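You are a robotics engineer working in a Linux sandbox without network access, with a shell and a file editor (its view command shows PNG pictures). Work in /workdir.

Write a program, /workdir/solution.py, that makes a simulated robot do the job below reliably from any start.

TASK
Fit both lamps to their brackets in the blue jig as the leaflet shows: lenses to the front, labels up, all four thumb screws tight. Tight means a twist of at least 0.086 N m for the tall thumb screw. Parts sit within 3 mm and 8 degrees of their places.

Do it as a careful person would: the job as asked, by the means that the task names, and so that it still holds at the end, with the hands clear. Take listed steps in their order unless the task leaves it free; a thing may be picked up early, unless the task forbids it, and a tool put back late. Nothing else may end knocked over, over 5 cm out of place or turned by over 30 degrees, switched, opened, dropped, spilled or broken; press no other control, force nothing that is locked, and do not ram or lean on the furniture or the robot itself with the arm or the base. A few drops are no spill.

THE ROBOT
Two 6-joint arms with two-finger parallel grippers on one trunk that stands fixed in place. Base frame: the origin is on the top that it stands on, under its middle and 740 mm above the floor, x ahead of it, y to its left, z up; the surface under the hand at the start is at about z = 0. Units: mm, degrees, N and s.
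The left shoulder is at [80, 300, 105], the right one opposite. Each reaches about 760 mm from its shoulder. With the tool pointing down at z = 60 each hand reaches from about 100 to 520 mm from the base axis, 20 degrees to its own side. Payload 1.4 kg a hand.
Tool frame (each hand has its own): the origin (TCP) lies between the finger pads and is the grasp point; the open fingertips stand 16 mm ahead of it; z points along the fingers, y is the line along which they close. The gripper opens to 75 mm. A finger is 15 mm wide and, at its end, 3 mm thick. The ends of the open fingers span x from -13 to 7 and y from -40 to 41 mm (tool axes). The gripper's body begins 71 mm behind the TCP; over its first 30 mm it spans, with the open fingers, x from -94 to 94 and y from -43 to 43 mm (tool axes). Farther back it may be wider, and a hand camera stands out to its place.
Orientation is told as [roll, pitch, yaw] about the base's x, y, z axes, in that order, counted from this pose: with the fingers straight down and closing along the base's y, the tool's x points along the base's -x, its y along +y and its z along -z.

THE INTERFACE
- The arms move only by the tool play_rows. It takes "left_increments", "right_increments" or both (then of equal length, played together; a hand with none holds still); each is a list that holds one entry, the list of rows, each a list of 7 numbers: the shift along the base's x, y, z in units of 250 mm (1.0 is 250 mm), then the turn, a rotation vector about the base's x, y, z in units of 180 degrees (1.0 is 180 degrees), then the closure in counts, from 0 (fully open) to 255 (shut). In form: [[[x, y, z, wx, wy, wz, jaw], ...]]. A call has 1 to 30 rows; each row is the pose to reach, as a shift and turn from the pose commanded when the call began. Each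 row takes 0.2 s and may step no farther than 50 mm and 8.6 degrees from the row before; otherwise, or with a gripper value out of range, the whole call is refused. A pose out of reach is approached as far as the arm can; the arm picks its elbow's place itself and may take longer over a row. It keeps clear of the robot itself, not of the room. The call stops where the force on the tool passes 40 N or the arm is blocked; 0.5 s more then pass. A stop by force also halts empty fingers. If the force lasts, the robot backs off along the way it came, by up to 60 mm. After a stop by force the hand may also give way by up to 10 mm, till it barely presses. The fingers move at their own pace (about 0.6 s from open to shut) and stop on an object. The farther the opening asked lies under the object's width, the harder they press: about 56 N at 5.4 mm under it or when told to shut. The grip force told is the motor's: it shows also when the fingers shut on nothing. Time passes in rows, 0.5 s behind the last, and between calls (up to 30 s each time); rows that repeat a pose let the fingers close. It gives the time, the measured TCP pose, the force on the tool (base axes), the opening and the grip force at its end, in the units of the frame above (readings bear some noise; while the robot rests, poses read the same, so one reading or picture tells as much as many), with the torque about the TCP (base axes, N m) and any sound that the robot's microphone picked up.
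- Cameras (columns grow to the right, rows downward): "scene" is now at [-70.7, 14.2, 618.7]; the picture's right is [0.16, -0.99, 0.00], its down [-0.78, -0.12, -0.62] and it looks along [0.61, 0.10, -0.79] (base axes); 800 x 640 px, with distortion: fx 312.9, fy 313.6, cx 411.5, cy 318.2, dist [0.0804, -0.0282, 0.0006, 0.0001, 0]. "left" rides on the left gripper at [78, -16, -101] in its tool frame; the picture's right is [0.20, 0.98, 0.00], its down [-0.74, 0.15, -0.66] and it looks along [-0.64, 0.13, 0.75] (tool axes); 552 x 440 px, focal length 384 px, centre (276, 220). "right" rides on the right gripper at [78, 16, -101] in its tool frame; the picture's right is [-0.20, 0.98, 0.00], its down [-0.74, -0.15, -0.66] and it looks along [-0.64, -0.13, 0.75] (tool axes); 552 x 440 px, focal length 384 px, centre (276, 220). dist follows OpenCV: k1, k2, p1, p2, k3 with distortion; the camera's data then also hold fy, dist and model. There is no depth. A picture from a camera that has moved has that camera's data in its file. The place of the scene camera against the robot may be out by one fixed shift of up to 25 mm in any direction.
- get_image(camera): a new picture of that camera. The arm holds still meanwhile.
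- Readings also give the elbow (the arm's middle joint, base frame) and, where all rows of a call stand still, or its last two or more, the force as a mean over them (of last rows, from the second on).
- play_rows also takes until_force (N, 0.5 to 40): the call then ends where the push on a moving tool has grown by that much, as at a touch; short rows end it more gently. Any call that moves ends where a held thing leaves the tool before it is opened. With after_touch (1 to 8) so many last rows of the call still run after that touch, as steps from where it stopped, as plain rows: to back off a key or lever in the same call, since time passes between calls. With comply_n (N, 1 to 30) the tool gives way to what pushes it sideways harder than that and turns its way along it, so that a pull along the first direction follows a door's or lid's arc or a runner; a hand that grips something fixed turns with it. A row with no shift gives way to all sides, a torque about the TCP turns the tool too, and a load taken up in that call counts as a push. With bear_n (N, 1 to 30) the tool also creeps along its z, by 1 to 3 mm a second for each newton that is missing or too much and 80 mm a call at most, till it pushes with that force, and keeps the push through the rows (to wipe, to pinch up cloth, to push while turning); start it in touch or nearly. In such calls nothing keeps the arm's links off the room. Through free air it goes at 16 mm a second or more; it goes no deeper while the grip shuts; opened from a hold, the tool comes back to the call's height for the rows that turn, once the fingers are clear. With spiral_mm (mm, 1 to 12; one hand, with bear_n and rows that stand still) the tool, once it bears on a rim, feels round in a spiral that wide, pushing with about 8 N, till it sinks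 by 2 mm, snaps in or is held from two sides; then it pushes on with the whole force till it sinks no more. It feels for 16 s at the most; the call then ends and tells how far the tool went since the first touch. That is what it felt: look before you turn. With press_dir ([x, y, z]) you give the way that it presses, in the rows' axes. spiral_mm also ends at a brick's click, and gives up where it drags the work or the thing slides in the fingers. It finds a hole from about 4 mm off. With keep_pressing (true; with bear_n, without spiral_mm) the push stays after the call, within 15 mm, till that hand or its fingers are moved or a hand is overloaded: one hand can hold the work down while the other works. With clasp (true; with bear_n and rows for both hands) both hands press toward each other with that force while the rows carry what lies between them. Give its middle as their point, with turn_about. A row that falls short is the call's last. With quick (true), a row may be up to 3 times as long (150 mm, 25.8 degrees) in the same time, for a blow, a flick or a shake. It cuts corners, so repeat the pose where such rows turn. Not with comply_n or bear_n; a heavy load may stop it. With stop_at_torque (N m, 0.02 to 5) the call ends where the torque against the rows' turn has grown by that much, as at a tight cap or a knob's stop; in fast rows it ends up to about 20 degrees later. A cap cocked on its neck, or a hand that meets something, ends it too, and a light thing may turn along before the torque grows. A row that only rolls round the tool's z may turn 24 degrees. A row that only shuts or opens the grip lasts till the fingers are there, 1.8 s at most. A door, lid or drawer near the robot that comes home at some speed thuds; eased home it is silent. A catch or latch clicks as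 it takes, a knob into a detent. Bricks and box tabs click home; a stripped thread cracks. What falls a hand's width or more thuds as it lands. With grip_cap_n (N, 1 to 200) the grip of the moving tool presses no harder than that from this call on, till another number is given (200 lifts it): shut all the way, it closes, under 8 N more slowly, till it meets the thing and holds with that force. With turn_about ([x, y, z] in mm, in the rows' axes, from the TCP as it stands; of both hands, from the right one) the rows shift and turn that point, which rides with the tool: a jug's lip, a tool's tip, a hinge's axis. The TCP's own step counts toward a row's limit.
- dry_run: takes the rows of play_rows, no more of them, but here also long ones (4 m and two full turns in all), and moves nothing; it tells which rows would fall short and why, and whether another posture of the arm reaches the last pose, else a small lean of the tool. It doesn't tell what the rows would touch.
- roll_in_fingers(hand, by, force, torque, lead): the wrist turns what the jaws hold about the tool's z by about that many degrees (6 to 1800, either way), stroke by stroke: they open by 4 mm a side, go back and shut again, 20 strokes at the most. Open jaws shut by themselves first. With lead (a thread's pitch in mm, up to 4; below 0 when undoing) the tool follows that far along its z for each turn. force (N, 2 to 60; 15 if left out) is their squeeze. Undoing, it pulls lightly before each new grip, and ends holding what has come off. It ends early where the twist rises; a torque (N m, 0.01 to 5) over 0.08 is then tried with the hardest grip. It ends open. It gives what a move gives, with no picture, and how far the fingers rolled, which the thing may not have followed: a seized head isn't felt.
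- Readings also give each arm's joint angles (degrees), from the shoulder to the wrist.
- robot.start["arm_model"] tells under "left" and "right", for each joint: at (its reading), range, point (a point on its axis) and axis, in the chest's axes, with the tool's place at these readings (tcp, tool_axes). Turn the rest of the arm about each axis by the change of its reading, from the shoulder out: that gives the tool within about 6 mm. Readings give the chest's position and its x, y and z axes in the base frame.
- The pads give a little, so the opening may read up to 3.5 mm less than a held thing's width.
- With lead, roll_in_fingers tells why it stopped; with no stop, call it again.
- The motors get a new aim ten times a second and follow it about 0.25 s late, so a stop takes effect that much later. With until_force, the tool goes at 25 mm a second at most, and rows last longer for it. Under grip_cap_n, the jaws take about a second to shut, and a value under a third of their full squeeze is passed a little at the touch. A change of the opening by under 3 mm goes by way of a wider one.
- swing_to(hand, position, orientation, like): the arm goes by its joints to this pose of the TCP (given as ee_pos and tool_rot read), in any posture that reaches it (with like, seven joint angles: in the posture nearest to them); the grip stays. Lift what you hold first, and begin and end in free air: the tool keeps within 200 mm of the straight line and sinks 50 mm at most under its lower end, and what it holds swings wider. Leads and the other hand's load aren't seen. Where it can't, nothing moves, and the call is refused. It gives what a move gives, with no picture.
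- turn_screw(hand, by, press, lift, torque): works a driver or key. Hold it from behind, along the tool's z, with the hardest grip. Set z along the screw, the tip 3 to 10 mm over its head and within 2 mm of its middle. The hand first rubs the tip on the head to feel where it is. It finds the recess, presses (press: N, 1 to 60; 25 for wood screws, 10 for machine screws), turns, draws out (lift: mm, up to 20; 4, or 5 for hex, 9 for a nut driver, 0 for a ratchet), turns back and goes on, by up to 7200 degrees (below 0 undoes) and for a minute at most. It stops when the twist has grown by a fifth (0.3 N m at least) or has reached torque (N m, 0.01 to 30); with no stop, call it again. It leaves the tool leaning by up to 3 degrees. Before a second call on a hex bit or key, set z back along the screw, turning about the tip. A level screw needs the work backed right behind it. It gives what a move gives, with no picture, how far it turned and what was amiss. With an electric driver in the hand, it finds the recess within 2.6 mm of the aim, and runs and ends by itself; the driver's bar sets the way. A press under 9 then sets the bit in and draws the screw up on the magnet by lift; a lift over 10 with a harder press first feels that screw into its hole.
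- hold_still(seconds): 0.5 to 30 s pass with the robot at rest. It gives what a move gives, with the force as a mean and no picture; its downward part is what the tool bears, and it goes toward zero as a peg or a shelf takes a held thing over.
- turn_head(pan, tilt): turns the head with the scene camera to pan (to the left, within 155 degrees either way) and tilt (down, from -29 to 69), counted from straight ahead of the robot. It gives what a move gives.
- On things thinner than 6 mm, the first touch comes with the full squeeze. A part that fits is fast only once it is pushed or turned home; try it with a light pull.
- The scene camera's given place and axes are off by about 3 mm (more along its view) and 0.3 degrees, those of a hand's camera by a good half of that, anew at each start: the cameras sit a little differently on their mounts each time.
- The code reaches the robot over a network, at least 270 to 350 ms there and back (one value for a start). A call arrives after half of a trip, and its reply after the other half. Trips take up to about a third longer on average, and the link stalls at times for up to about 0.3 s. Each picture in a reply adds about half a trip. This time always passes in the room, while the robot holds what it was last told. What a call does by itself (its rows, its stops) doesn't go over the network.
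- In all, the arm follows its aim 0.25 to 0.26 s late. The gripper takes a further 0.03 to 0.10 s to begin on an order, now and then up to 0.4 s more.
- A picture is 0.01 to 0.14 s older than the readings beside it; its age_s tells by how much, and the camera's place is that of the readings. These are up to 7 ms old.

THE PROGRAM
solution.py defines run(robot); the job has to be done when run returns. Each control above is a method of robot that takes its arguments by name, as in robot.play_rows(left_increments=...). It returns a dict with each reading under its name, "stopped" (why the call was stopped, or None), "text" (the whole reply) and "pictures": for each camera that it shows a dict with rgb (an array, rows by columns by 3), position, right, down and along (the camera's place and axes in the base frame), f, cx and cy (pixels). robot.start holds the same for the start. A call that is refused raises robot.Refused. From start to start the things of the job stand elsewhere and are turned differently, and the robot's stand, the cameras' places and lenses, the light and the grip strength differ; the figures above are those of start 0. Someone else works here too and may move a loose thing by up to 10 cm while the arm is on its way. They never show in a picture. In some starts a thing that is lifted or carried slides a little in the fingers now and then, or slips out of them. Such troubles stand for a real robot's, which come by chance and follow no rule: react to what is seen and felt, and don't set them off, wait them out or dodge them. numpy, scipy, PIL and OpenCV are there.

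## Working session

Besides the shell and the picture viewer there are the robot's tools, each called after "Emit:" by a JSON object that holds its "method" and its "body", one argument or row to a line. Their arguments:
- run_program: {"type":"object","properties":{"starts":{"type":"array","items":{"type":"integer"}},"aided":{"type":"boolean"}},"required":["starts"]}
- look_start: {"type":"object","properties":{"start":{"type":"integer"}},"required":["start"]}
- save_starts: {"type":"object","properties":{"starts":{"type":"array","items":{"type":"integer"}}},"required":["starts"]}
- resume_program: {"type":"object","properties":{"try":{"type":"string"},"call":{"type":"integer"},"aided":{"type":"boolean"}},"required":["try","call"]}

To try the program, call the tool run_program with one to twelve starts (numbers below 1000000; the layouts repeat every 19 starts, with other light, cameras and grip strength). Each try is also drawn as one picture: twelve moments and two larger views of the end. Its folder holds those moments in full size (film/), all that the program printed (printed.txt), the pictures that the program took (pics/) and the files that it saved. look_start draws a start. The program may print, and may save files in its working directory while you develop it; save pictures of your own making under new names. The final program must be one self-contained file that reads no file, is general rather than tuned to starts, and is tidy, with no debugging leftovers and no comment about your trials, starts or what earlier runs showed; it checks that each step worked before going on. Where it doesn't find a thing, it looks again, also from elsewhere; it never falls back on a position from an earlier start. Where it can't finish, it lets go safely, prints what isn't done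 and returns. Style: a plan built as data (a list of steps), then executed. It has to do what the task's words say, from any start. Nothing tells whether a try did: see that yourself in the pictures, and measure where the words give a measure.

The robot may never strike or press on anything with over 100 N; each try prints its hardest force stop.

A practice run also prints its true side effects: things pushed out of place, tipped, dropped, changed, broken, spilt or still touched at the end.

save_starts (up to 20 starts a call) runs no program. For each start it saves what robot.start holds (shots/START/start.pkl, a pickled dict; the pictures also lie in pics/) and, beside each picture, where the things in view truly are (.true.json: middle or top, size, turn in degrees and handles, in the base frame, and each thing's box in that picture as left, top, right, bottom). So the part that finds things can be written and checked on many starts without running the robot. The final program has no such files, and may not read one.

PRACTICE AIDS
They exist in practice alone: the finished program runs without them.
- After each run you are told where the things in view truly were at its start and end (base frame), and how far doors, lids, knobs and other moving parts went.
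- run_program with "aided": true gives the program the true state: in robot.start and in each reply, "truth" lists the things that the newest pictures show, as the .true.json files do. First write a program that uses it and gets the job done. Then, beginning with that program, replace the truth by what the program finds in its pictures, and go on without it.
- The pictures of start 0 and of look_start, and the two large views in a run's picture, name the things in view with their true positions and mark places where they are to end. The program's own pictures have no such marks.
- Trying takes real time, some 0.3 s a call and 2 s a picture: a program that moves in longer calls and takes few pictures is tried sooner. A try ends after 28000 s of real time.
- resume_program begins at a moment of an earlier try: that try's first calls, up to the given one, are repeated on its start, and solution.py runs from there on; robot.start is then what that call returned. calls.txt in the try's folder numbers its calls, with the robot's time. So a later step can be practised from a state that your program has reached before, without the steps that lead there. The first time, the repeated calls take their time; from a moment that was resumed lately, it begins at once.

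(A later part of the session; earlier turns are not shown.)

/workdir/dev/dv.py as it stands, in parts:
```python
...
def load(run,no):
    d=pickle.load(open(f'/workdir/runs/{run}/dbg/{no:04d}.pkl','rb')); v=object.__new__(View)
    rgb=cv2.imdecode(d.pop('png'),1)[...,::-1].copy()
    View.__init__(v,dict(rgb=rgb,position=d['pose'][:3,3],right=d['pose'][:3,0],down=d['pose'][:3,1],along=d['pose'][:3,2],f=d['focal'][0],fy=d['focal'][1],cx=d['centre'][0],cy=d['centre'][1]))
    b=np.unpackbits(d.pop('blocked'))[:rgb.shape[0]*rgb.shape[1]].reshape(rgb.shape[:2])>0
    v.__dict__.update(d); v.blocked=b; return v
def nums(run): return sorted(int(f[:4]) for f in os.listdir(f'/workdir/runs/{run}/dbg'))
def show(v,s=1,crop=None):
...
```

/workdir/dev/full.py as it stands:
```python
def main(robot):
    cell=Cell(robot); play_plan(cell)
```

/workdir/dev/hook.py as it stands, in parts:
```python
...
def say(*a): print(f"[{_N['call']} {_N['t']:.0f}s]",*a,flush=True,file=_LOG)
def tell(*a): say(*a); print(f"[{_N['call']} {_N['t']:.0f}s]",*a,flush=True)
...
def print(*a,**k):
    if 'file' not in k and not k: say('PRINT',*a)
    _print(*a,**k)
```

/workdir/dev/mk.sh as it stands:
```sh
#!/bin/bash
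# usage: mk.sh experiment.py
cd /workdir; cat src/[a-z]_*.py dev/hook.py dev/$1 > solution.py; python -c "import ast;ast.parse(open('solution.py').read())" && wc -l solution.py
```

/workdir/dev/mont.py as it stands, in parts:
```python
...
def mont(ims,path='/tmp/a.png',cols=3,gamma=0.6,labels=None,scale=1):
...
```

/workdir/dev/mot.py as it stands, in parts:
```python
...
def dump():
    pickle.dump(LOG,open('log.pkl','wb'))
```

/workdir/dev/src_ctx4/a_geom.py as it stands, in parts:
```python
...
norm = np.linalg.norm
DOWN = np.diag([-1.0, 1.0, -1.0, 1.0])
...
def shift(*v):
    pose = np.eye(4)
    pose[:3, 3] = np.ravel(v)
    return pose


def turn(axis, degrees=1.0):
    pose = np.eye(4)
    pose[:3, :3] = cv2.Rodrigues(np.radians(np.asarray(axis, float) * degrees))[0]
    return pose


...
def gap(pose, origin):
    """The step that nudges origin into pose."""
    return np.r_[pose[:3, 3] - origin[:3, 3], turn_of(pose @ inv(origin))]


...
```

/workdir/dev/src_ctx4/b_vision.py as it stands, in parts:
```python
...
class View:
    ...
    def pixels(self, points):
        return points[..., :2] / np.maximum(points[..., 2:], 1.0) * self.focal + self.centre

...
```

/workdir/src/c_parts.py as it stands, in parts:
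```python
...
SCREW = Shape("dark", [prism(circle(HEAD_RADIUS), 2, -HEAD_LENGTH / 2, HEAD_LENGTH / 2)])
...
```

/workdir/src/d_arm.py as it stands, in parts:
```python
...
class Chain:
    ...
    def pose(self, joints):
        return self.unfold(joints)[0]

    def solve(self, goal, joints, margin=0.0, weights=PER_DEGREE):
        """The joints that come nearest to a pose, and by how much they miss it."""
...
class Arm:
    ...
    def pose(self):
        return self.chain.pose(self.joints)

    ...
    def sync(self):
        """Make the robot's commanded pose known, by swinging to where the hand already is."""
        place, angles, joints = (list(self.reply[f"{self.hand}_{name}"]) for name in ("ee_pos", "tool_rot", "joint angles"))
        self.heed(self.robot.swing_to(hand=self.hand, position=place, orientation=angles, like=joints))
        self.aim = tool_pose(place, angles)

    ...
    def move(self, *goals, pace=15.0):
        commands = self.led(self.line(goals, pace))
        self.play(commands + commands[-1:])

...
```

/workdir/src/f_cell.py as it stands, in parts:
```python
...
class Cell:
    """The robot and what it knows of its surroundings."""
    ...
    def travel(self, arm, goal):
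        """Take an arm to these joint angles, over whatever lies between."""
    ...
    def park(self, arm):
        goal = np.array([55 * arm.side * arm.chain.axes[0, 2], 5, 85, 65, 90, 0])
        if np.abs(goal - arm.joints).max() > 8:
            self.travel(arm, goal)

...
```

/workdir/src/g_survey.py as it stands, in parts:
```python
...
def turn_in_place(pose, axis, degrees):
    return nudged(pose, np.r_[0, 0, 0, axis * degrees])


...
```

View /workdir/runs/025_start0/film.png

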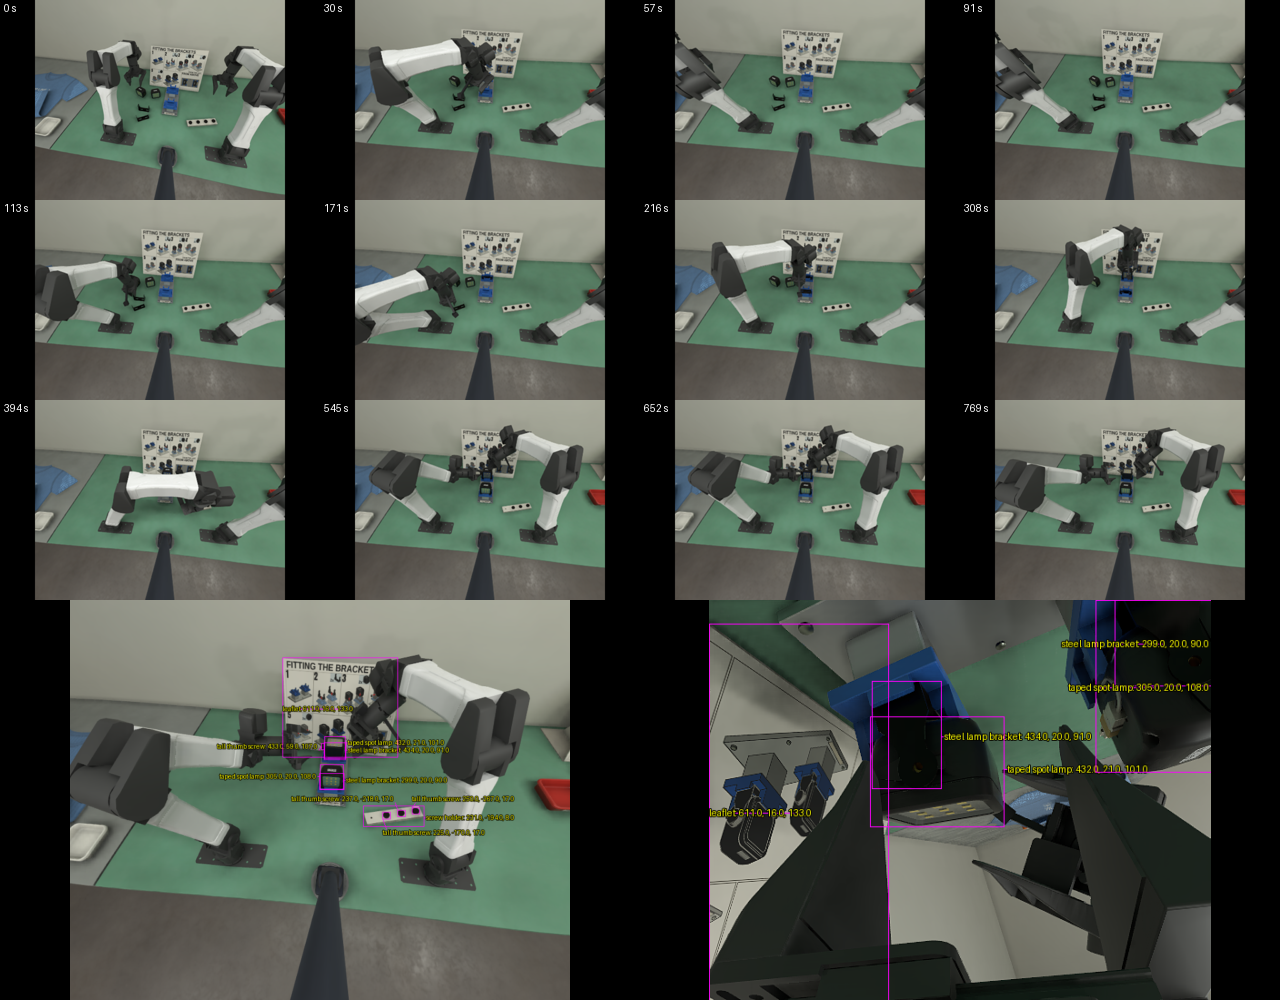

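```bash
cd /workdir; awk '/===== 6/{p=1} p' runs/025_start2/log.txt | grep -v "  play" | cut -c1-170 | head -12; echo; awk '/===== 6/{p=1} p' runs/025_start9/log.txt | grep -v "  play" | cut -c1-170 | head -14; echo;  awk '/===== 6/{p=1} p' runs/025_start11/log.txt | grep -v "  play" | cut -c1-170 | head -24; echo;  awk '/===== 3/{p=1} /===== 4/{p=0} p' runs/025_start11/log.txt | cut -c1-190 | head -40
```

```text
[146 385s] ===== 6 fit and tighten the rear lamp's left screw
[147 394s] > pick_screw
[149 399s]   sight SCREW share 0.82 n 28 at [ 308.16 -249.2    20.43] moved [-1.45  0.49 -0.07  0.    0.03 -0.  ]
[151 405s]   settle right 1 calls [-0.08 -0.14  0.23 -0.   -0.02 -0.02] bias [ 0.02 -0.22 -0.15 -0.05 -0.07  0.01]
[152 405s]   sight SCREW share 0.67 n 40 at [ 307.59 -250.04   20.38] moved [-0.57 -0.83 -0.05  0.    0.01  0.  ]
[154 408s]   sight SCREW share 0.82 n 28 at [ 308.06 -250.29   20.44] moved [-1.65  0.71 -0.06  0.    0.03  0.  ]
[156 414s]   settle right 1 calls [ 0.53 -0.13  1.73 -0.17 -0.44  0.13] bias [ 0.01 -0.07 -0.11 -0.08 -0.07  0.06]
[157 414s]   sight SCREW share 0.67 n 40 at [ 307.48 -249.57   20.38] moved [-0.58  0.72 -0.05 -0.    0.02  0.  ]
[159 416s]   sight SCREW share 0.89 n 30 at [ 308.22 -250.99   20.42] moved [-1.42  0.53 -0.08  0.    0.04 -0.  ]
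[161 422s]   settle right 1 calls [-0.1  -0.4   0.63 -0.01 -0.14  0.12] bias [ 0.08 -0.04 -0.08 -0.14 -0.05  0.18]
[162 422s]   sight SCREW share 0.66 n 40 at [ 307.26 -250.14   20.38] moved [-0.96  0.85 -0.04  0.01  0.    0.  ]
[164 425s]   sight SCREW share 0.88 n 30 at [ 308.23 -250.     20.42] moved [-1.26  0.74 -0.08 -0.    0.04 -0.  ]

[195 496s] ===== 6 fit and tighten the rear lamp's left screw
[196 504s] > pick_screw
[198 509s]   sight SCREW share 0.67 n 22 at [ 348.   -107.21   12.48] moved [-2.99 -0.84 -0.02  0.   -0.   -0.  ]
[198 509s]   sight SCREW share 0.09 n 1 at [421.42 -54.76  12.5 ] moved [-1.51  1.64 -0.    0.    0.   -0.  ]
[198 509s] PRINT Could not fit and tighten the rear lamp's left screw: the screw is not where it was seen.
[200 514s]   ease right [ 1.04  1.8  -1.32  0.14  0.25 -0.39] 
[202 516s] > survey
[205 522s]     BRACKET [372.45 -35.03  62.23] head -1 lean 0 True 0
[205 522s]     BRACKET [235.91 -34.2   62.3 ] head -1 lean 0 True 0
[205 522s]     LAMP [372.25 -35.63 108.2 ] head -1 lean 0 True 0
[205 522s]     LAMP [236.46 -34.73 109.12] head -1 lean 0 True 0
[205 522s]     SCREW [ 351.64 -105.33   12.5 ] head 0 lean 0 False 0
[205 522s]     SCREW [ 280.49 -327.3    20.5 ] head 0 lean 0 False 0
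[205 522s]     SCREW [ 266.69 -279.17   20.5 ] head 0 lean 0 False 0

[169 415s] ===== 6 fit and tighten the rear lamp's left screw
[169 415s] > pick_screw
[170 423s]   NOTE play_rows {'stops so far': '1, the hardest at 40 N'}
[171 424s]   NOTE play_rows {'stops so far': '1, the hardest at 40 N'}
[172 424s]   sight SCREW share 0.98 n 33 at [342.   -33.97  12.47] moved [ 0.2   0.17 -0.03 -0.01  0.01 -0.  ]
[173 426s]   NOTE play_rows {'stops so far': '1, the hardest at 40 N'}
[174 430s]   NOTE play_rows {'stops so far': '1, the hardest at 40 N'}
[175 433s]   NOTE play_rows {'stops so far': '1, the hardest at 40 N'}
[175 433s]   settle left 2 calls [-0.23 -0.68 -3.49  1.11  0.16  0.18] bias [ 0.18 -0.82  0.36 -0.64  0.47  0.57]
[176 433s]   sight SCREW share 0.07 n 4 at [342.59 -35.3   12.47] moved [ 0.59 -1.33  0.   -0.    0.    0.  ]
[177 435s]   NOTE play_rows {'stops so far': '1, the hardest at 40 N'}
[178 435s] PRINT Could not fit and tighten the rear lamp's left screw: the screw is not where it was seen.
[179 438s]   NOTE play_rows {'stops so far': '1, the hardest at 40 N'}
[179 438s]   ease left [ 0.95  0.85  1.14  0.41  0.16 -0.18] 
[180 440s]   NOTE play_rows {'stops so far': '1, the hardest at 40 N'}
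[181 442s]   NOTE play_rows {'stops so far': '1, the hardest at 40 N'}
[182 443s]   NOTE play_rows {'stops so far': '1, the hardest at 40 N'}
[182 443s] > survey
[183 450s]   NOTE play_rows {'stops so far': '1, the hardest at 40 N'}
[184 456s]   NOTE play_rows {'stops so far': '1, the hardest at 40 N'}
[185 458s]   NOTE turn_head {'stops so far': '1, the hardest at 40 N'}
[186 458s]     BRACKET [443.93 118.16  61.7 ] head -1 lean 0 True 0
[186 458s]     BRACKET [308.24 119.63  61.75] head -1 lean 0 True 0
[186 458s]     LAMP [443.98 116.94 107.75] head -1 lean 0 True 0

[68 163s] ===== 3 put a bracket into the front nest
[69 168s]     play l 15 at [171.41 347.86 114.98] q-cmd [ 0.08 -0.54 -0.17  0.34  0.72  0.62] open 74.5 0.0 F [0.3, -1.7, 1.3]
[70 168s]   sight BRACKET share 0.99 n 224 at [214.84 379.11  -1.25] moved [-0.99  1.21 -1.25  0.35  0.51 -6.06]
[71 170s]   NOTE play_rows {'left hand out of reach, approached as far as the arm can': "row 2 (row 2: the arm would meet the robot's body; short by 12.0 mm and 1.0 degrees)"}
[71 170s]     play l 15 at [173.64 356.59 106.39] q-cmd [ 13.54 -10.02  -2.    11.74   4.93  18.84] open 74.5 0.1 F [0.5, -2.0, 2.1]
[71 170s] PRINT Could not put a bracket into the front nest: the left hand did not get to where it was sent.
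[72 174s]     play l 11 at [156.87 301.29 143.76] q-cmd [22.73 -3.43 -4.31 10.38  5.07 27.42] open 74.5 0.1 F [0.1, 1.1, -1.5]
[72 174s]   ease left [-13.32 -53.11  21.91  -1.58   0.16   5.03] 
[73 174s]   NOTE play_rows {'left hand out of reach, approached as far as the arm can': 'row 1 (row 1: joint 4 at its end (1 is at the shoulder); short by 24.0 mm and 2.0 degrees)'}
[73 174s]     play l 4 at [153.86 290.9  144.6 ] q-cmd [ 8.66  9.29  4.8  -0.17  5.28  9.86] open 74.5 0.0 F [0.2, 2.0, -3.8]
[74 176s]     play l 1 at [153.86 290.35 144.7 ] q-cmd [ 8.93  9.3   4.77 -0.06  5.42 10.72] open 74.5 0.0 F [-0.2, 2.2, -2.7]
[75 177s]     play r 1 at [ 260.4  -586.16  193.29] q-cmd [ 0.18  0.2  -0.67  0.68  0.57  0.8 ] open 75.1 0.0 F [1.0, -0.3, 0.0]
[75 177s] > survey
[76 180s]     play l 14 at [263.21 578.26 160.97] q-cmd [ 4.82  7.81 -3.37  6.3   9.75  7.83] open 74.5 0.1 F [-1.8, -2.5, -2.6]
[78 182s]     BRACKET [443.93 118.16  61.7 ] head -1 lean 0 True 0
[78 182s]     LAMP [388.5  260.64  33.3 ] head 0 lean 0 False 0
[78 182s]     LAMP [465.36 383.24  33.3 ] head 40 lean 0 False 0
[78 182s]     BRACKET [211.91 375.29   0.  ] head 30 lean 0 False 0
[78 182s]     SCREW [344.33 -34.07  12.5 ] head 0 lean 0 False 0
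[78 182s]     SCREW [188.24 -64.16  20.5 ] head 0 lean 0 False 0
[78 182s]     SCREW [ 214.37 -107.85   20.5 ] head 0 lean 0 False 0
[78 182s]     SCREW [162.86 -21.48  20.5 ] head 0 lean 0 False 0
[79 188s]     play l 12 at [175.26 344.79  88.43] q-cmd [ 9.12 11.54  1.11 -0.88  8.66 11.26] open 74.5 0.0 F [-0.1, 1.4, 2.4]
[80 188s]   sight BRACKET share 0.80 n 163 at [215.43 379.22  -0.72] moved [-2.46  1.9  -0.72  0.46  0.43 -6.38]
[81 191s]   NOTE play_rows {'left hand out of reach, approached as far as the arm can': "row 7 (row 7: the arm would meet the robot's body; short by 9.0 mm and 2.0 degrees)"}
[81 191s]     play l 17 at [189.79 380.56  54.7 ] q-cmd [18.53 11.46 -0.11  2.41 16.04 24.22] open 74.5 0.2 F [2.6, -0.9, 1.6]
[81 191s] PRINT Could not put a bracket into the front nest: the left hand did not get to where it was sent.
[82 192s] STOPPED play_rows: stopped in row 5 (left hand): the force on the tool passed its limit at 40 N (the readings are from after the stop); the commanded pose is now the measured one
[82 192s]   NOTE play_rows {'stops so far': '1, the hardest at 40 N', 'stopped in row 5 (left hand)': 'the force on the tool passed its limit at 40 N (the readings are from after the stop); 
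[82 192s]     play l 9 at [189.18 356.16  30.78] q-cmd [10.22 14.21  2.03 -2.07  5.86 16.02] open 74.5 0.1 F [2.7, -0.5, 1.2]
[82 192s] PRINT Could not put a bracket into the front nest: the left hand was stopped: stopped in row 5 (left hand): the force on the tool passed its limit at 40 N (the readings are from af
[83 197s]   NOTE play_rows {'stops so far': '1, the hardest at 40 N'}
[83 197s]     play l 11 at [193.65 352.7   45.14] q-cmd [-0.72 -0.77  0.4  -0.68 -0.61 -1.5 ] open 74.5 0.1 F [-0.2, 0.5, -0.1]
[83 197s]   ease left [ 0.13  1.01 -0.38 -0.83 -0.72 -0.52] 
[84 199s]   NOTE play_rows {'stops so far': '1, the hardest at 40 N'}
[84 199s]     play l 4 at [200.79 346.14  73.91] q-cmd [-1.08 -0.78  1.42 -1.53  0.12 -2.46] open 74.5 0.1 F [-1.7, 1.2, -1.1]
[85 200s]   NOTE play_rows {'stops so far': '1, the hardest at 40 N'}
[85 200s]     play l 1 at [200.59 346.03  74.1 ] q-cmd [-0.99 -0.78  1.41 -1.44  0.19 -2.36] open 74.5 0.0 F [-1.3, 0.8, -1.6]
[86 201s]   NOTE play_rows {'stops so far': '1, the hardest at 40 N'}
[86 201s]     play r 1 at [ 260.4  -586.16  193.3 ] q-cmd [ 0.18  0.1  -0.54  0.55  0.56  0.8 ] open 75.1 0.1 F [-0.3, 0.8, 0.5]
```

```bash
cd /workdir; awk '/===== 3/{p=1} /===== 4/{p=0} /===== 5/{p=1} /===== 6/{p=0} p' runs/025_start9/log.txt | grep -v "  play\|> " | cut -c1-170 | head -90; grep -h "LOWERED\|TAKEN" runs/025_start{0,2,11}/log.txt | cut -c1-200
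```

```text
[67 160s] ===== 3 put a bracket into the front nest
[69 165s]   sight BRACKET share 0.84 n 159 at [298.1  240.7   -2.08] moved [ 1.8  -1.69 -2.08  0.15  0.18  1.2 ]
[70 170s]   settle left 1 calls [-0.39 -0.46 -0.37  0.08 -0.   -0.24] bias [-0.14 -0.11 -0.26 -0.07 -0.17 -0.09]
[71 170s]   sight BRACKET share 0.89 n 182 at [297.19 239.42  -1.64] moved [-0.91 -1.28  0.44  0.15  0.25 -0.23]
[73 174s]   settle left 1 calls [-0.96  0.63 -0.61 -0.05 -0.05 -0.07] bias [-0.08 -0.01 -0.41 -0.01 -0.14 -0.01]
[74 178s]   ease left [ 1.91  0.5   1.14  0.08 -0.26 -0.21] 
[77 181s]   sight BRACKET share 0.93 n 129 at [298.55 241.58  45.36] moved [ 0.07 -0.06  0.3   0.54  0.3   0.01]
[77 181s] TAKEN [ 0.53  0.03  0.55 -0.02  0.62 -0.  ] 0.9
[79 188s]   sight BRACKET share 0.95 n 201 at [232.3  -33.48 102.81] moved [ 0.04  0.01 -0.04  0.25 -0.16 -0.19]
[80 192s]   settle left 1 calls [ 0.04 -0.36  0.57 -0.09  0.22 -0.01] bias [-0.05 -0.06 -0.31 -0.07 -0.04  0.02]
[81 192s]   sight BRACKET share 0.82 n 172 at [234.01 -33.91  80.43] moved [-0.04  0.11  0.12  0.11  0.06 -0.16]
[81 192s]   sight NEST share 0.88 n 146 at [235.54 -33.86  61.65] moved [-0.49 -0.19 -0.38 -0.03 -0.01 -0.19]
[82 197s]   settle left 1 calls [ 0.33 -0.44  0.83 -0.06  0.08  0.08] bias [-0.02 -0.1  -0.18 -0.16 -0.    0.  ]
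[83 204s]   ease left [-2.01  1.33 12.91 -1.14 -0.22 -0.4 ] [-0. -0. -4.]
[84 207s]   ease left [-0.73  0.37 -1.05  0.04  0.09 -0.19] 
[85 207s] LOWERED False [-2.44  0.42 16.92  0.04  0.09 -0.19] [('bracket', [245, -30, 107], 90.0, 0)]
[87 209s]   sight BRACKET share 0.95 n 195 at [232.76 -33.73 102.28] moved [ 0.02 -0.1  -0.07 -0.03  0.09  0.16]
[88 214s]   settle left 1 calls [ 0.26 -0.84  0.16  0.   -0.03  0.06] bias [-0.04 -0.18 -0.07 -0.19 -0.02 -0.04]
[89 214s]   sight BRACKET share 0.79 n 167 at [233.87 -34.17  79.99] moved [-0.11  0.06  0.04 -0.07 -0.18 -0.  ]
[89 214s]   sight BRACKET share 0.80 n 166 at [235.33 -35.2   78.57] moved [ 0.26 -0.93  2.47  0.17  0.29  0.51]
[89 214s]   sight BRACKET share 0.80 n 165 at [235.38 -35.21  78.52] moved [-1.05 -0.91  7.23  0.18  0.32  0.48]
[89 214s]   sight BRACKET share 0.79 n 167 at [233.84 -34.14  80.03] moved [ 5.5   0.04  1.79 -0.12 -9.08  0.03]
[89 214s]   sight BRACKET share 0.80 n 166 at [235.37 -35.21  78.53] moved [-5.31 -0.9  -0.25  0.2   9.25  0.46]
[89 214s]   sight NEST share 0.94 n 156 at [235.84 -33.46  62.03] moved [-0.18  0.21  0.01  0.   -0.09 -0.15]
[90 218s]   settle left 1 calls [-0.45 -0.65 -0.05 -0.09  0.08 -0.17] bias [-0.06 -0.19 -0.06 -0.16  0.04  0.  ]
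[91 225s]   ease left [-1.82  1.47 12.23 -1.17 -0.22 -0.36] [-0. -0. -4.]
[92 229s]   ease left [-0.4   0.83 -1.11  0.1   0.07 -0.02] 
[93 229s] LOWERED False [-2.    0.93 16.81  0.1   0.07 -0.02] [('bracket', [246, -29, 107], 90.0, 0)]
[95 231s]   sight BRACKET share 0.93 n 190 at [234.21 -34.16 103.59] moved [ 0.01 -0.04 -0.    0.04  0.14  0.06]
[96 236s]   settle left 1 calls [ 0.38  0.22 -0.49  0.14  0.    0.03] bias [-0.05 -0.23 -0.05 -0.17  0.01  0.01]
[97 236s]   sight BRACKET share 0.80 n 170 at [234.05 -32.71  79.31] moved [-0.04  0.08  0.06  0.1   0.14 -0.13]
[97 236s]   sight NEST share 0.95 n 161 at [236.06 -33.33  61.95] moved [ 0.04  0.35 -0.07 -0.01 -0.09 -0.09]
[99 243s]   settle left 2 calls [-0.14 -0.47  0.57 -0.05 -0.06  0.05] bias [-0.01 -0.1  -0.18 -0.09  0.01 -0.02]
[100 250s]   ease left [-1.81  0.67 12.83 -1.23 -0.46 -0.37] [-0. -0. -4.]
[101 254s]   ease left [-1.01 -0.36 -1.48  0.15  0.14 -0.19] 
[102 254s] LOWERED False [-2.78 -0.22 16.41  0.15  0.14 -0.19] [('bracket', [245, -30, 106], 90.0, 1)]
[102 254s] PRINT Could not put a bracket into the front nest: the part does not go into its nest.
[103 258s]   ease left [ 0.05 -0.14 -0.16  0.1  -0.04 -0.08] 
[108 267s]     BRACKET [372.45 -35.03  62.23] head -1 lean 0 True 0
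[108 267s]     LAMP [376.07 150.72  33.3 ] head 0 lean 0 False 0
[108 267s]     LAMP [268.22 131.58  33.3 ] head -20 lean 0 False 0
[108 267s]     SCREW [ 351.64 -105.33   12.5 ] head 0 lean 0 False 0
[108 267s]     SCREW [ 280.49 -327.3    20.5 ] head 0 lean 0 False 0
[108 267s]     SCREW [ 266.69 -279.17   20.5 ] head 0 lean 0 False 0
[108 267s]     SCREW [ 254.17 -231.61   20.5 ] head 0 lean 0 False 0
[110 275s]   sight BRACKET share 0.94 n 201 at [230.68 -31.37  93.95] moved [-0.16 -0.09 -5.9  -0.09  0.02 -0.12]
[112 283s]   settle left 2 calls [-0.51 -0.51  0.17  0.06  0.05 -0.12] bias [-0.07 -0.01 -0.31 -0.11  0.02 -0.03]
[113 283s]   sight BRACKET share 0.81 n 174 at [233.52 -33.6   79.9 ] moved [-0.07  0.   -0.17 -0.14 -0.3   0.09]
[113 283s]   sight NEST share 0.94 n 145 at [235.5  -33.85  62.05] moved [-0.53 -0.18  0.03 -0.04 -0.12 -0.2 ]
[115 291s]   settle left 2 calls [ 0.44  0.1   0.54  0.14 -0.13  0.14] bias [-0.1  -0.11 -0.2  -0.13 -0.06 -0.07]
[116 298s]   ease left [-0.04  0.03  1.15 -0.24 -0.08 -0.06] [-0. -0. -4.]
[118 301s] LOWERED True [ 0.17 -0.54  0.46 -0.15 -0.08 -0.23] [('bracket', [248, -30, 91], 90.0, 1)]
[120 307s]   ease left [-0.63  0.4  -0.51  0.11  0.15 -0.17] 
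[124 312s]   sight NEST share 0.97 n 166 at [235.91 -34.2   62.3 ] moved [-0.11 -0.53  0.27 -0.04  0.19 -0.13]
[124 312s]   sight BRACKET share 0.87 n 141 at [236.   -34.17  61.97] moved [ 0.09  0.03 -0.33  0.13 -0.31 -0.21]
[124 312s] checkpoint after step 3
[151 381s] ===== 5 put a lamp into the front bracket
[153 386s]   sight LAMP share 0.90 n 268 at [374.94 152.05  34.18] moved [-0.58 -2.23  0.88  0.32 -1.33 -7.74]
[155 394s]   settle left 2 calls [ 0.07  0.21 -0.13  0.05 -0.07 -0.02] bias [-0.07  0.11 -0.33  0.    0.    0.02]
[156 394s]   sight LAMP share 0.89 n 315 at [374.33 152.04  34.09] moved [-0.61 -0.   -0.09 -0.02 -0.2  -0.61]
[157 398s]   settle left 1 calls [-0.6   0.37 -0.02  0.03  0.06  0.09] bias [-0.07  0.15 -0.36 -0.03 -0.01 -0.01]
[158 403s]   ease left [-0.02  0.45 -0.66 -0.02 -0.   -0.01] 
[161 407s]   sight LAMP share 0.87 n 314 at [373.97 152.35  76.89] moved [ 0.96 -0.49 -0.94 -0.24  0.2  -0.06]
[161 407s] TAKEN [-0.94 -0.36  0.65  0.27  0.16 -0.04] 71.3
[162 410s] STOPPED play_rows: stopped in row 8 (left hand): the held thing left the tool; the commanded pose is now the measured one
[162 410s]   NOTE play_rows {'stopped in row 8 (left hand)': 'the held thing left the tool; the commanded pose is now the measured one'}
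[162 410s] PRINT Could not put a lamp into the front bracket: the left hand was stopped: stopped in row 8 (left hand): the held thing left the tool; the commanded pose is
[167 419s]     BRACKET [372.45 -35.03  62.23] head -1 lean 0 True 0
[167 419s]     BRACKET [235.91 -34.2   62.3 ] head -1 lean 0 True 0
[167 419s]     LAMP [372.25 -35.63 108.2 ] head -1 lean 0 True 0
[167 419s]     LAMP [426.22 270.84  33.3 ] head -20 lean 0 False 0
[167 419s]     SCREW [ 351.64 -105.33   12.5 ] head 0 lean 0 False 0
[167 419s]     SCREW [ 280.49 -327.3    20.5 ] head 0 lean 0 False 0
[167 419s]     SCREW [ 266.69 -279.17   20.5 ] head 0 lean 0 False 0
[167 419s]     SCREW [ 254.17 -231.61   20.5 ] head 0 lean 0 False 0
[169 424s]   sight LAMP share 0.83 n 242 at [423.08 269.77  33.83] moved [ 0.8   0.12  0.53 -0.11 -1.02  3.1 ]
[171 432s]   settle left 2 calls [ 1.38  0.73  0.3  -0.27 -0.15 -1.06] bias [ 0.17  0.03  0.04 -0.14  0.72  0.8 ]
[172 432s]   sight LAMP share 0.80 n 283 at [423.04 271.02  33.67] moved [-0.04  1.24 -0.16 -0.02 -0.09  0.49]
[173 436s]   settle left 1 calls [ 1.15  0.18  0.48 -0.05 -0.14 -1.07] bias [ 0.22 -0.03  0.14 -0.16  0.73  0.8 ]
[174 442s]   ease left [ 0.09  0.23  1.24 -0.02 -0.16 -0.97] 
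[177 446s]   sight LAMP share 0.76 n 267 at [421.07 270.52  75.12] moved [ 0.77 -0.42 -0.25 -0.1  -0.03  1.14]
[177 446s]   sight LAMP share 0.76 n 267 at [421.11 270.52  75.09] moved [-0.56 -0.    3.45 -0.08 -0.03  1.16]
[177 446s]   sight LAMP share 0.76 n 268 at [421.15 270.51  75.05] moved [-2.22  0.51  8.08 -0.06 -0.02  1.19]
[177 446s]   sight LAMP share 0.76 n 267 at [421.09 270.52  75.11] moved [ 3.37 -1.25  1.69 -2.75 -8.62  1.11]
[177 446s]   sight LAMP share 0.76 n 267 at [421.1  270.52  75.1 ] moved [-3.1   0.82  0.98  2.57  8.56  1.2 ]
[177 446s] TAKEN [-0.17 -0.16  1.67 -0.32 -0.06 -1.09] 67.6
[179 452s]   sight LAMP share 0.73 n 230 at [238.09 -36.   164.19] moved [ 0.21 -0.03 -0.47  0.26  0.36  0.12]
[179 452s]   sight LAMP share 0.73 n 228 at [238.11 -35.99 164.16] moved [-1.24  0.25  3.22  0.28  0.38  0.14]
[179 452s]   sight LAMP share 0.73 n 228 at [238.14 -35.99 164.13] moved [-3.04  0.59  7.82  0.28  0.39  0.16]
[179 452s]   sight LAMP share 0.73 n 230 at [238.11 -35.99 164.16] moved [ 2.95 -0.14  1.63 -0.39 -8.58  0.5 ]
[50 116s] TAKEN [-0.45 -0.    0.49 -0.43  0.44  0.06] 0.9
[60 147s] LOWERED True [-0.41  0.29  1.37 -0.29 -0.12 -0.21] [('bracket', [435, 21, 92], 90.0, 1)]
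[77 181s] TAKEN [-0.38 -0.01 -0.64 -0.33  0.42  0.13] 0.9
[88 216s] LOWERED False [-1.9   0.51 18.35 -0.06 -0.2  -0.14] [('bracket', [294, 21, 110], -90.0, 1)]
[96 238s] LOWERED True [ 0.38  1.05  1.48 -0.43 -0.57  0.  ] [('bracket', [298, 20, 91], -90.0, 2)]
[111 272s] TAKEN [-1.33 -0.1  -0.16 -0.46 -0.03 -0.21] 71.2
[122 307s] LOWERED True [ 0.16  0.12  4.07 -0.33 -0.59 -0.15] [('bracket', [435, 20, 90], 90.0, 0), ('lamp', [442, 20, 110], -90.0, 92)]
[138 344s] TAKEN [-0.77 -1.75  3.28  6.29  6.45 -1.83] 69.5
[148 377s] LOWERED True [ 0.26  1.15  2.22 -0.25 -0.68  0.21] [('bracket', [299, 20, 90], -90.0, 0), ('lamp', [306, 20, 108], -90.0, 91)]
[50 122s] TAKEN [ 0.83 -0.01  0.2   0.03 -0.12  0.15] 1.0
[61 158s] LOWERED True [ 0.52  0.75  1.84 -0.23 -0.   -0.01] [('bracket', [435, -79, 92], -90.0, 1)]
[77 194s] TAKEN [-0.45 -0.01  1.04 -0.17  0.23  0.07] 1.0
[86 224s] LOWERED True [-0.49 -0.29  1.03 -0.36  0.24 -0.08] [('bracket', [299, -79, 91], 90.0, 1)]
[101 258s] TAKEN [ 0.12 -0.01  2.41 -1.68  0.05 -1.69] 71.0
[113 298s] LOWERED True [ 0.63  0.32  1.83 -0.88 -0.91  0.5 ] [('bracket', [435, -80, 90], -90.0, 0), ('lamp', [442, -80, 109], -91.0, 91)]
[128 333s] TAKEN [-0.11 -0.43  0.89  0.28 -0.33 -0.31] 71.2
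[140 374s] LOWERED True [ 0.44  0.64  3.75 -0.23 -0.99 -0.04] [('bracket', [299, -80, 90], 90.0, 0), ('lamp', [306, -80, 110], -91.0, 91)]
[51 120s] TAKEN [ 0.27  0.31  0.02  0.02  0.18 -0.14] 0.9
[62 153s] LOWERED True [ 0.48  0.49  0.49 -0.19 -0.29  0.16] [('bracket', [435, 120, 91], -90.0, 0)]
[99 228s] TAKEN [ 1.54  0.24  1.79  0.05  0.2  -0.14] 0.9
[110 263s] LOWERED True [ 0.55 -0.65 -0.25 -0.43 -0.65 -0.73] [('bracket', [298, 120, 91], -91.0, 1)]
[125 297s] TAKEN [ 2.01 -0.41  0.56  0.16 -0.33  0.17] 71.3
[137 335s] LOWERED True [-0.49 -1.42  2.31 -0.51 -1.11 -1.17] [('bracket', [435, 120, 90], -90.0, 0), ('lamp', [442, 120, 108], -91.0, 91)]
[153 372s] TAKEN [-2.1  -0.41 -2.87  0.25 -0.39 -0.15] 71.6
[163 404s] LOWERED True [-0.57 -0.38  2.67 -0.92 -0.66 -0.92] [('bracket', [299, 120, 90], -90.0, 0), ('lamp', [306, 121, 109], -90.0, 91)]
```

```bash
cd /workdir/dev; python - <<'E'
from dv import *
ims=[]
for run,n in (('025_start2',149),('025_start2',152),('025_start9',198),('025_start11',176),('025_start0',161),('025_start0',168)):
    v=load(run,n); it=[i for i in v.items if i['name']=='SCREW'][0]; c=v.pixels(it['pose'][:3,3]).astype(int)
    ims.append(show(v,3,(c[0]-60,c[1]-55,c[0]+60,c[1]+55)))
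for run,n in (('025_start9',156),('025_start9',169),('025_start9',172)):
    v=load(run,n); it=[i for i in v.items if i['name']=='LAMP'][0]; c=v.pixels(it['pose'][:3,3]).astype(int)
    ims.append(show(v,1,(max(c[0]-180,0),max(c[1]-165,0),max(c[0]-180,0)+360,max(c[1]-165,0)+330)))
mont(ims,cols=3,gamma=1)
E
```

```text
(no output)
```

View /tmp/a.png

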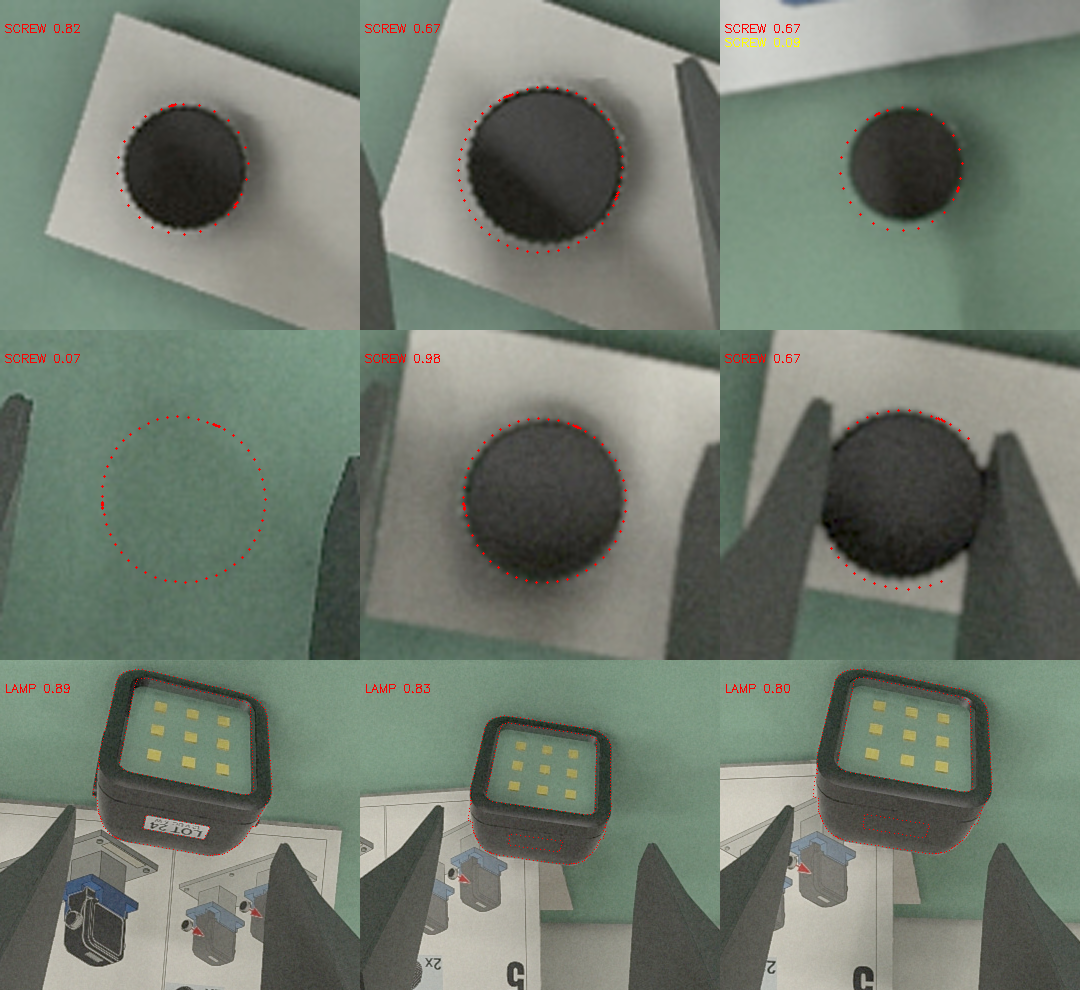

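```bash
cd /workdir; grep "^\[16[0-6] " runs/025_start9/log.txt | cut -c1-230; sed -n 160,165p runs/025_start9/calls.txt; ls runs/025_start9 runs/025_start9/film; awk '/===== 6/{p=1} p' runs/025_start11/log.txt | grep -v "  play\|NOTE\|BRACKET\|LAMP" | cut -c1-170 | sed -n 12,32p; python - <<'E'
import json
for s in (9,11,2):
    T=json.load(open(f'/workdir/shots/{s}/pics/000_scene.true.json')); print({k:v for k,v in T.items() if k!='things'})
E
```

```text
[160 407s]     play l 6 at [367.29 153.33 105.75] q-cmd [-0.06  1.4   1.54 -0.73 -0.13 -0.1 ] open 71.3 51.9 F [0.3, 0.5, -4.5]
[161 407s]   sight LAMP share 0.87 n 314 at [373.97 152.35  76.89] moved [ 0.96 -0.49 -0.94 -0.24  0.2  -0.06]
[161 407s] TAKEN [-0.94 -0.36  0.65  0.27  0.16 -0.04] 71.3
[161 407s] > lower_into
[162 410s] STOPPED play_rows: stopped in row 8 (left hand): the held thing left the tool; the commanded pose is now the measured one
[162 410s]   NOTE play_rows {'stopped in row 8 (left hand)': 'the held thing left the tool; the commanded pose is now the measured one'}
[162 410s]     play l 18 at [361.76 125.15 232.59] q-cmd [-33.5   -6.99   0.79  -1.92  -9.01 -38.93] open 0.0 35.2 F [2.4, -0.1, 1.7]
[162 410s] PRINT Could not put a lamp into the front bracket: the left hand was stopped: stopped in row 8 (left hand): the held thing left the tool; the commanded pose is now the measured one.
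[163 412s]     play l 1 at [362.5 127.2 232.6] q-cmd [-0.37  0.12 -0.33 -0.07 -0.24 -1.38] open 75.0 0.0 F [0.5, -0.8, -0.7]
[164 413s]     play r 1 at [ 260.74 -584.46  194.88] q-cmd [ 0.23 -0.4  -0.26  0.37  0.15  0.39] open 75.0 0.1 F [-0.1, -0.5, -0.8]
[164 413s] > survey
[165 417s]     play l 19 at [259.63 588.64 191.46] q-cmd [-0.42  0.31 -0.35  0.09 -0.64 -1.51] open 75.0 0.1 F [1.9, 1.9, 0.9]
160 407.1 s play_rows
161 407.5 s get_image
162 410.2 s play_rows
163 411.7 s play_rows
164 412.7 s play_rows
165 417.4 s play_rows
runs/025_start9:
calls.txt
ck
dbg
film
film.png
log.txt
pics
printed.txt
solution.py

runs/025_start9/film:
00_0s.png
01_20s.png
02_57s.png
03_83s.png
04_99s.png
05_145s.png
06_188s.png
07_268s.png
08_338s.png
09_419s.png
10_544s.png
11_573s.png
[186 458s]     SCREW [162.86 -21.48  20.5 ] head 0 lean 0 False 0
[186 458s] > pick_screw
[189 468s]   sight SCREW share 0.89 n 29 at [ 330.97 -115.05   12.43] moved [-0.94  0.21 -0.07  0.03 -0.   -0.  ]
[192 476s]   settle left 2 calls [ 0.59 -0.61  2.46 -0.29 -1.51  0.26] bias [-0.02  0.55 -0.95  0.77 -0.29 -0.01]
[193 476s]   sight SCREW share 0.63 n 38 at [ 333.   -113.65   12.4 ] moved [ 2.03  1.4  -0.03 -0.01  0.    0.  ]
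[195 479s]   sight SCREW share 0.84 n 28 at [ 332.67 -113.52   12.43] moved [-0.87  0.72 -0.07  0.03 -0.   -0.  ]
[197 484s]   settle left 1 calls [-0.48  1.03  0.85 -0.2  -1.    0.19] bias [-0.05  0.55 -0.95  0.77 -0.5  -0.14]
[198 484s]   sight SCREW share 0.66 n 39 at [ 332.81 -113.75   12.38] moved [ 0.13 -0.23 -0.05 -0.    0.   -0.  ]
[200 487s]   sight SCREW share 0.86 n 29 at [ 332.49 -113.77   12.42] moved [-1.02  0.58 -0.08  0.04  0.01  0.  ]
[203 495s]   settle left 2 calls [-0.04  0.29  1.24 -0.61 -0.86  0.08] bias [-0.07  0.55 -0.95  0.77 -0.64 -0.28]
[204 495s]   sight SCREW share 0.64 n 39 at [ 332.62 -113.54   12.38] moved [ 0.13  0.22 -0.04 -0.    0.    0.  ]
[206 497s]   sight SCREW share 0.88 n 30 at [ 332.27 -114.07   12.42] moved [-1.11  0.33 -0.08  0.04  0.    0.  ]
[208 503s]   settle left 1 calls [-0.91  1.    0.62 -0.49 -0.73 -0.02] bias [-0.07  0.55 -0.95  0.77 -0.69 -0.28]
[209 503s]   sight SCREW share 0.65 n 39 at [ 332.78 -113.77   12.39] moved [ 0.51  0.29 -0.04 -0.01  0.    0.  ]
[209 503s] PRINT Could not fit and tighten the rear lamp's left screw: the screw does not stay in one place.
[210 506s]   ease left [-0.68  0.38 -6.63 -0.2  -0.18  0.07] 
[213 511s] > survey
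[217 521s]     SCREW [ 331.95 -112.14   12.5 ] head 0 lean 0 False 0
[217 521s]     SCREW [188.24 -64.16  20.5 ] head 0 lean 0 False 0
[217 521s]     SCREW [ 213.53 -107.83   20.5 ] head 0 lean 0 False 0
[217 521s]     SCREW [162.86 -21.48  20.5 ] head 0 lean 0 False 0
{'time_s': 0.0}
{'time_s': 0.0}
{'time_s': 0.0}
```

```bash
cd /workdir/dev; python - <<'E'
from dv import *
ims=[]
for run,n in (('025_start9',161),('025_start9',167),('025_start9',169),('025_start9',177)):
    try: v=load(run,n); ims.append(show(v,1) if v.rgb.shape[0]<500 else show(v,1.38,(200,170,600,489)))
    except Exception as e: print(e,nums(run))
mont(ims,cols=2,gamma=1)
E
```

```text
(no output)
```

View /tmp/a.png

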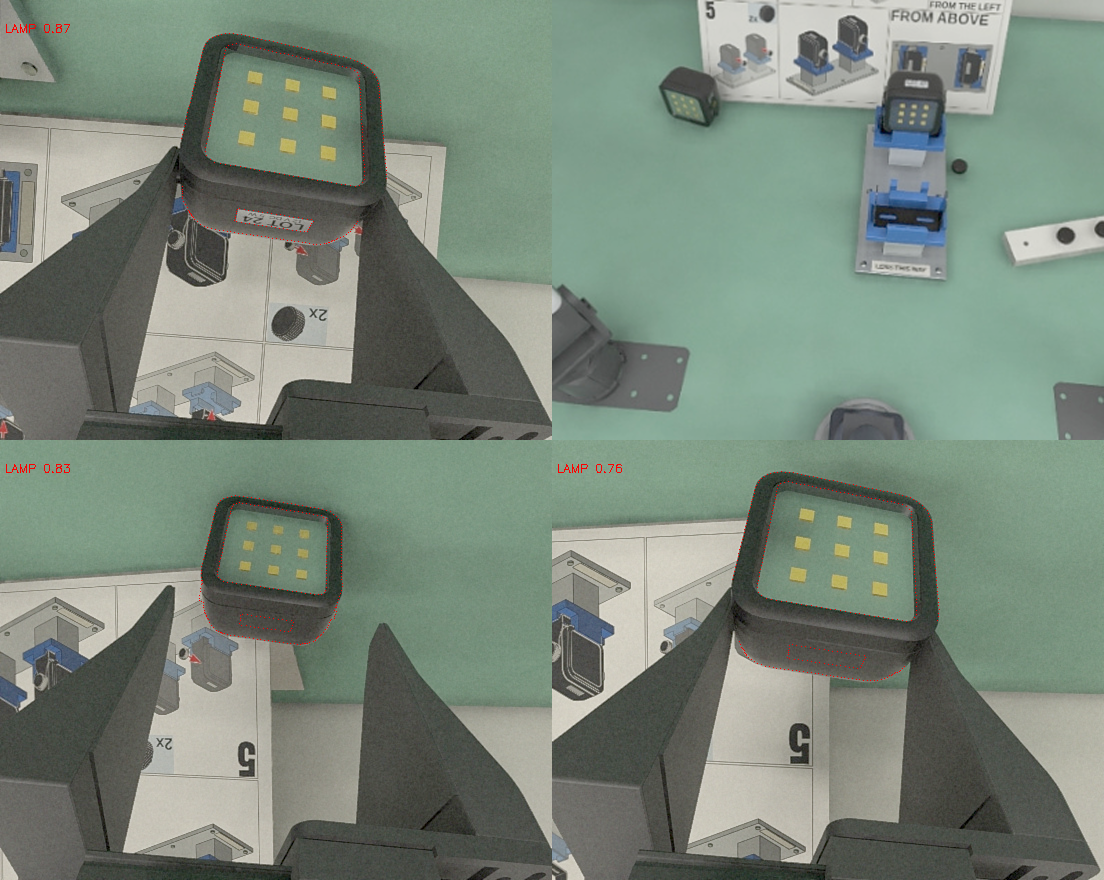

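```bash
cd /workdir
cat > dev/x15.py <<'E'
def main(robot):
    cell=Cell(robot)
    for a in cell.arms.values():
        a.sync(); a.move(shift(-70, 0, 90) @ turn_in_place(a.pose, Y, -15), pace=25); cell.park(a)
    arm=cell.left; cell.travel(arm,np.array([10*arm.chain.axes[0,2],15,75,60,90,0.])); rng=np.random.default_rng(0); out=[]
    while len(out)<420:
        if len(out)%3:
            r=rng.uniform(60,220); a=np.radians(rng.uniform(-80,70)); p=[80+r*np.cos(a),300+r*np.sin(a),rng.uniform(15,180)]
        else: p=[rng.uniform(20,200),rng.uniform(-260,150),rng.uniform(15,150)]; a=np.arctan2(p[1]-300,p[0]-80)
        T=shift(p)@turn(Z,np.degrees(a)+rng.uniform(-100,100))@turn(Y,-rng.uniform(-25,50))@DOWN
        q,miss=arm.chain.solve(T,np.array([np.degrees(a)*arm.chain.axes[0,2],25,80,60,90,0]),5)
        if miss>.5: continue
        path=arm.joints+(q-arm.joints)*(1-(1-np.arange(1,25)/24)**1.6)[:,None]
        st=[gap(arm.chain.pose(x),arm.aim) for x in path]
        if max(norm(s[3:]) for s in st)>170: continue
        try: o=robot.r.dry_run(left_increments=[[[*(s[:3]/250),*(s[3:]/180),0] for s in st]])
        except Exception as e: say(e); continue
        out.append((path,{k:v for k,v in o.items() if 'short' in k or 'reach' in k}))
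    _pk.dump((out,cell.right.joints),open('dry.pkl','wb'))
    for p,o in out[:8]: tell(str(o)[:400])
E
python - <<'E'
s=open('/workdir/dev/x15.py').read()
s=s.replace("    cell=Cell(robot)\n","    cell=Cell(robot); cell.jig=shift(299,20,62)\n")
open('/workdir/dev/x15.py','w').write(s)
E
dev/mk.sh x15.py; grep -h THREAD runs/025_start0/log.txt | cut -c1-250; grep "^\[18[1-9] \|^\[19[0-3] " runs/025_start0/log.txt | grep -v "  play" | cut -c1-150
```

```text
1630 solution.py
[184 478s] THREAD False (0, 0) [2.27 0.97 8.88] [('bracket', [435, 22, 92], 90.0, 3), ('lamp', [441, 22, 108], -90.0, 90), ('screw', [435, 64, 108], 0.0, 90)]
[193 510s] THREAD True (0, 0) [2.21 0.58 6.86] [('bracket', [435, 21, 91], 90.0, 1), ('lamp', [441, 21, 108], -90.0, 90), ('screw', [435, 63, 108], -1.0, 90)]
[181 470s]   ease left [-0.44  2.55  1.38  0.04  0.12  0.23] 
[182 474s]   ease left [-0.21  2.45  1.89  0.03  0.15  0.22] 
[183 478s]   ease left [ 0.99 -3.09  2.23 -0.28 -0.35 -0.21] 
[184 478s] THREAD False (0, 0) [2.27 0.97 8.88] [('bracket', [435, 22, 92], 90.0, 3), ('lamp', [441, 22, 108], -90.0, 90), ('screw', [435, 64, 108], 0
[185 485s]   settle left 1 calls [ 0.87  0.83  0.13  0.03 -0.07 -0.01] bias [ 0.04 -0.35 -0.14 -0.09 -0.06  0.01]
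[186 485s]   sight NEST share 0.86 n 111 at [427.97  22.23  61.56] moved [-1.05 -0.31 -0.27 -0.49  0.16 -0.85]
[189 496s]   settle left 3 calls [-0.15 -0.51  0.08  0.01 -0.07  0.06] bias [ 0.06 -0.26 -0.19 -0.1  -0.07 -0.03]
[190 502s]   ease left [-0.81  2.55  1.55 -0.07  0.49  0.26] 
[191 506s]   ease left [-0.81  1.83  1.54 -0.19 -0.03  0.21] 
[192 510s]   ease left [ 0.61 -5.1   2.13 -0.44 -0.88 -0.41] 
[193 510s] THREAD True (0, 0) [2.21 0.58 6.86] [('bracket', [435, 21, 91], 90.0, 1), ('lamp', [441, 21, 108], -90.0, 90), ('screw', [435, 63, 108], -1
```

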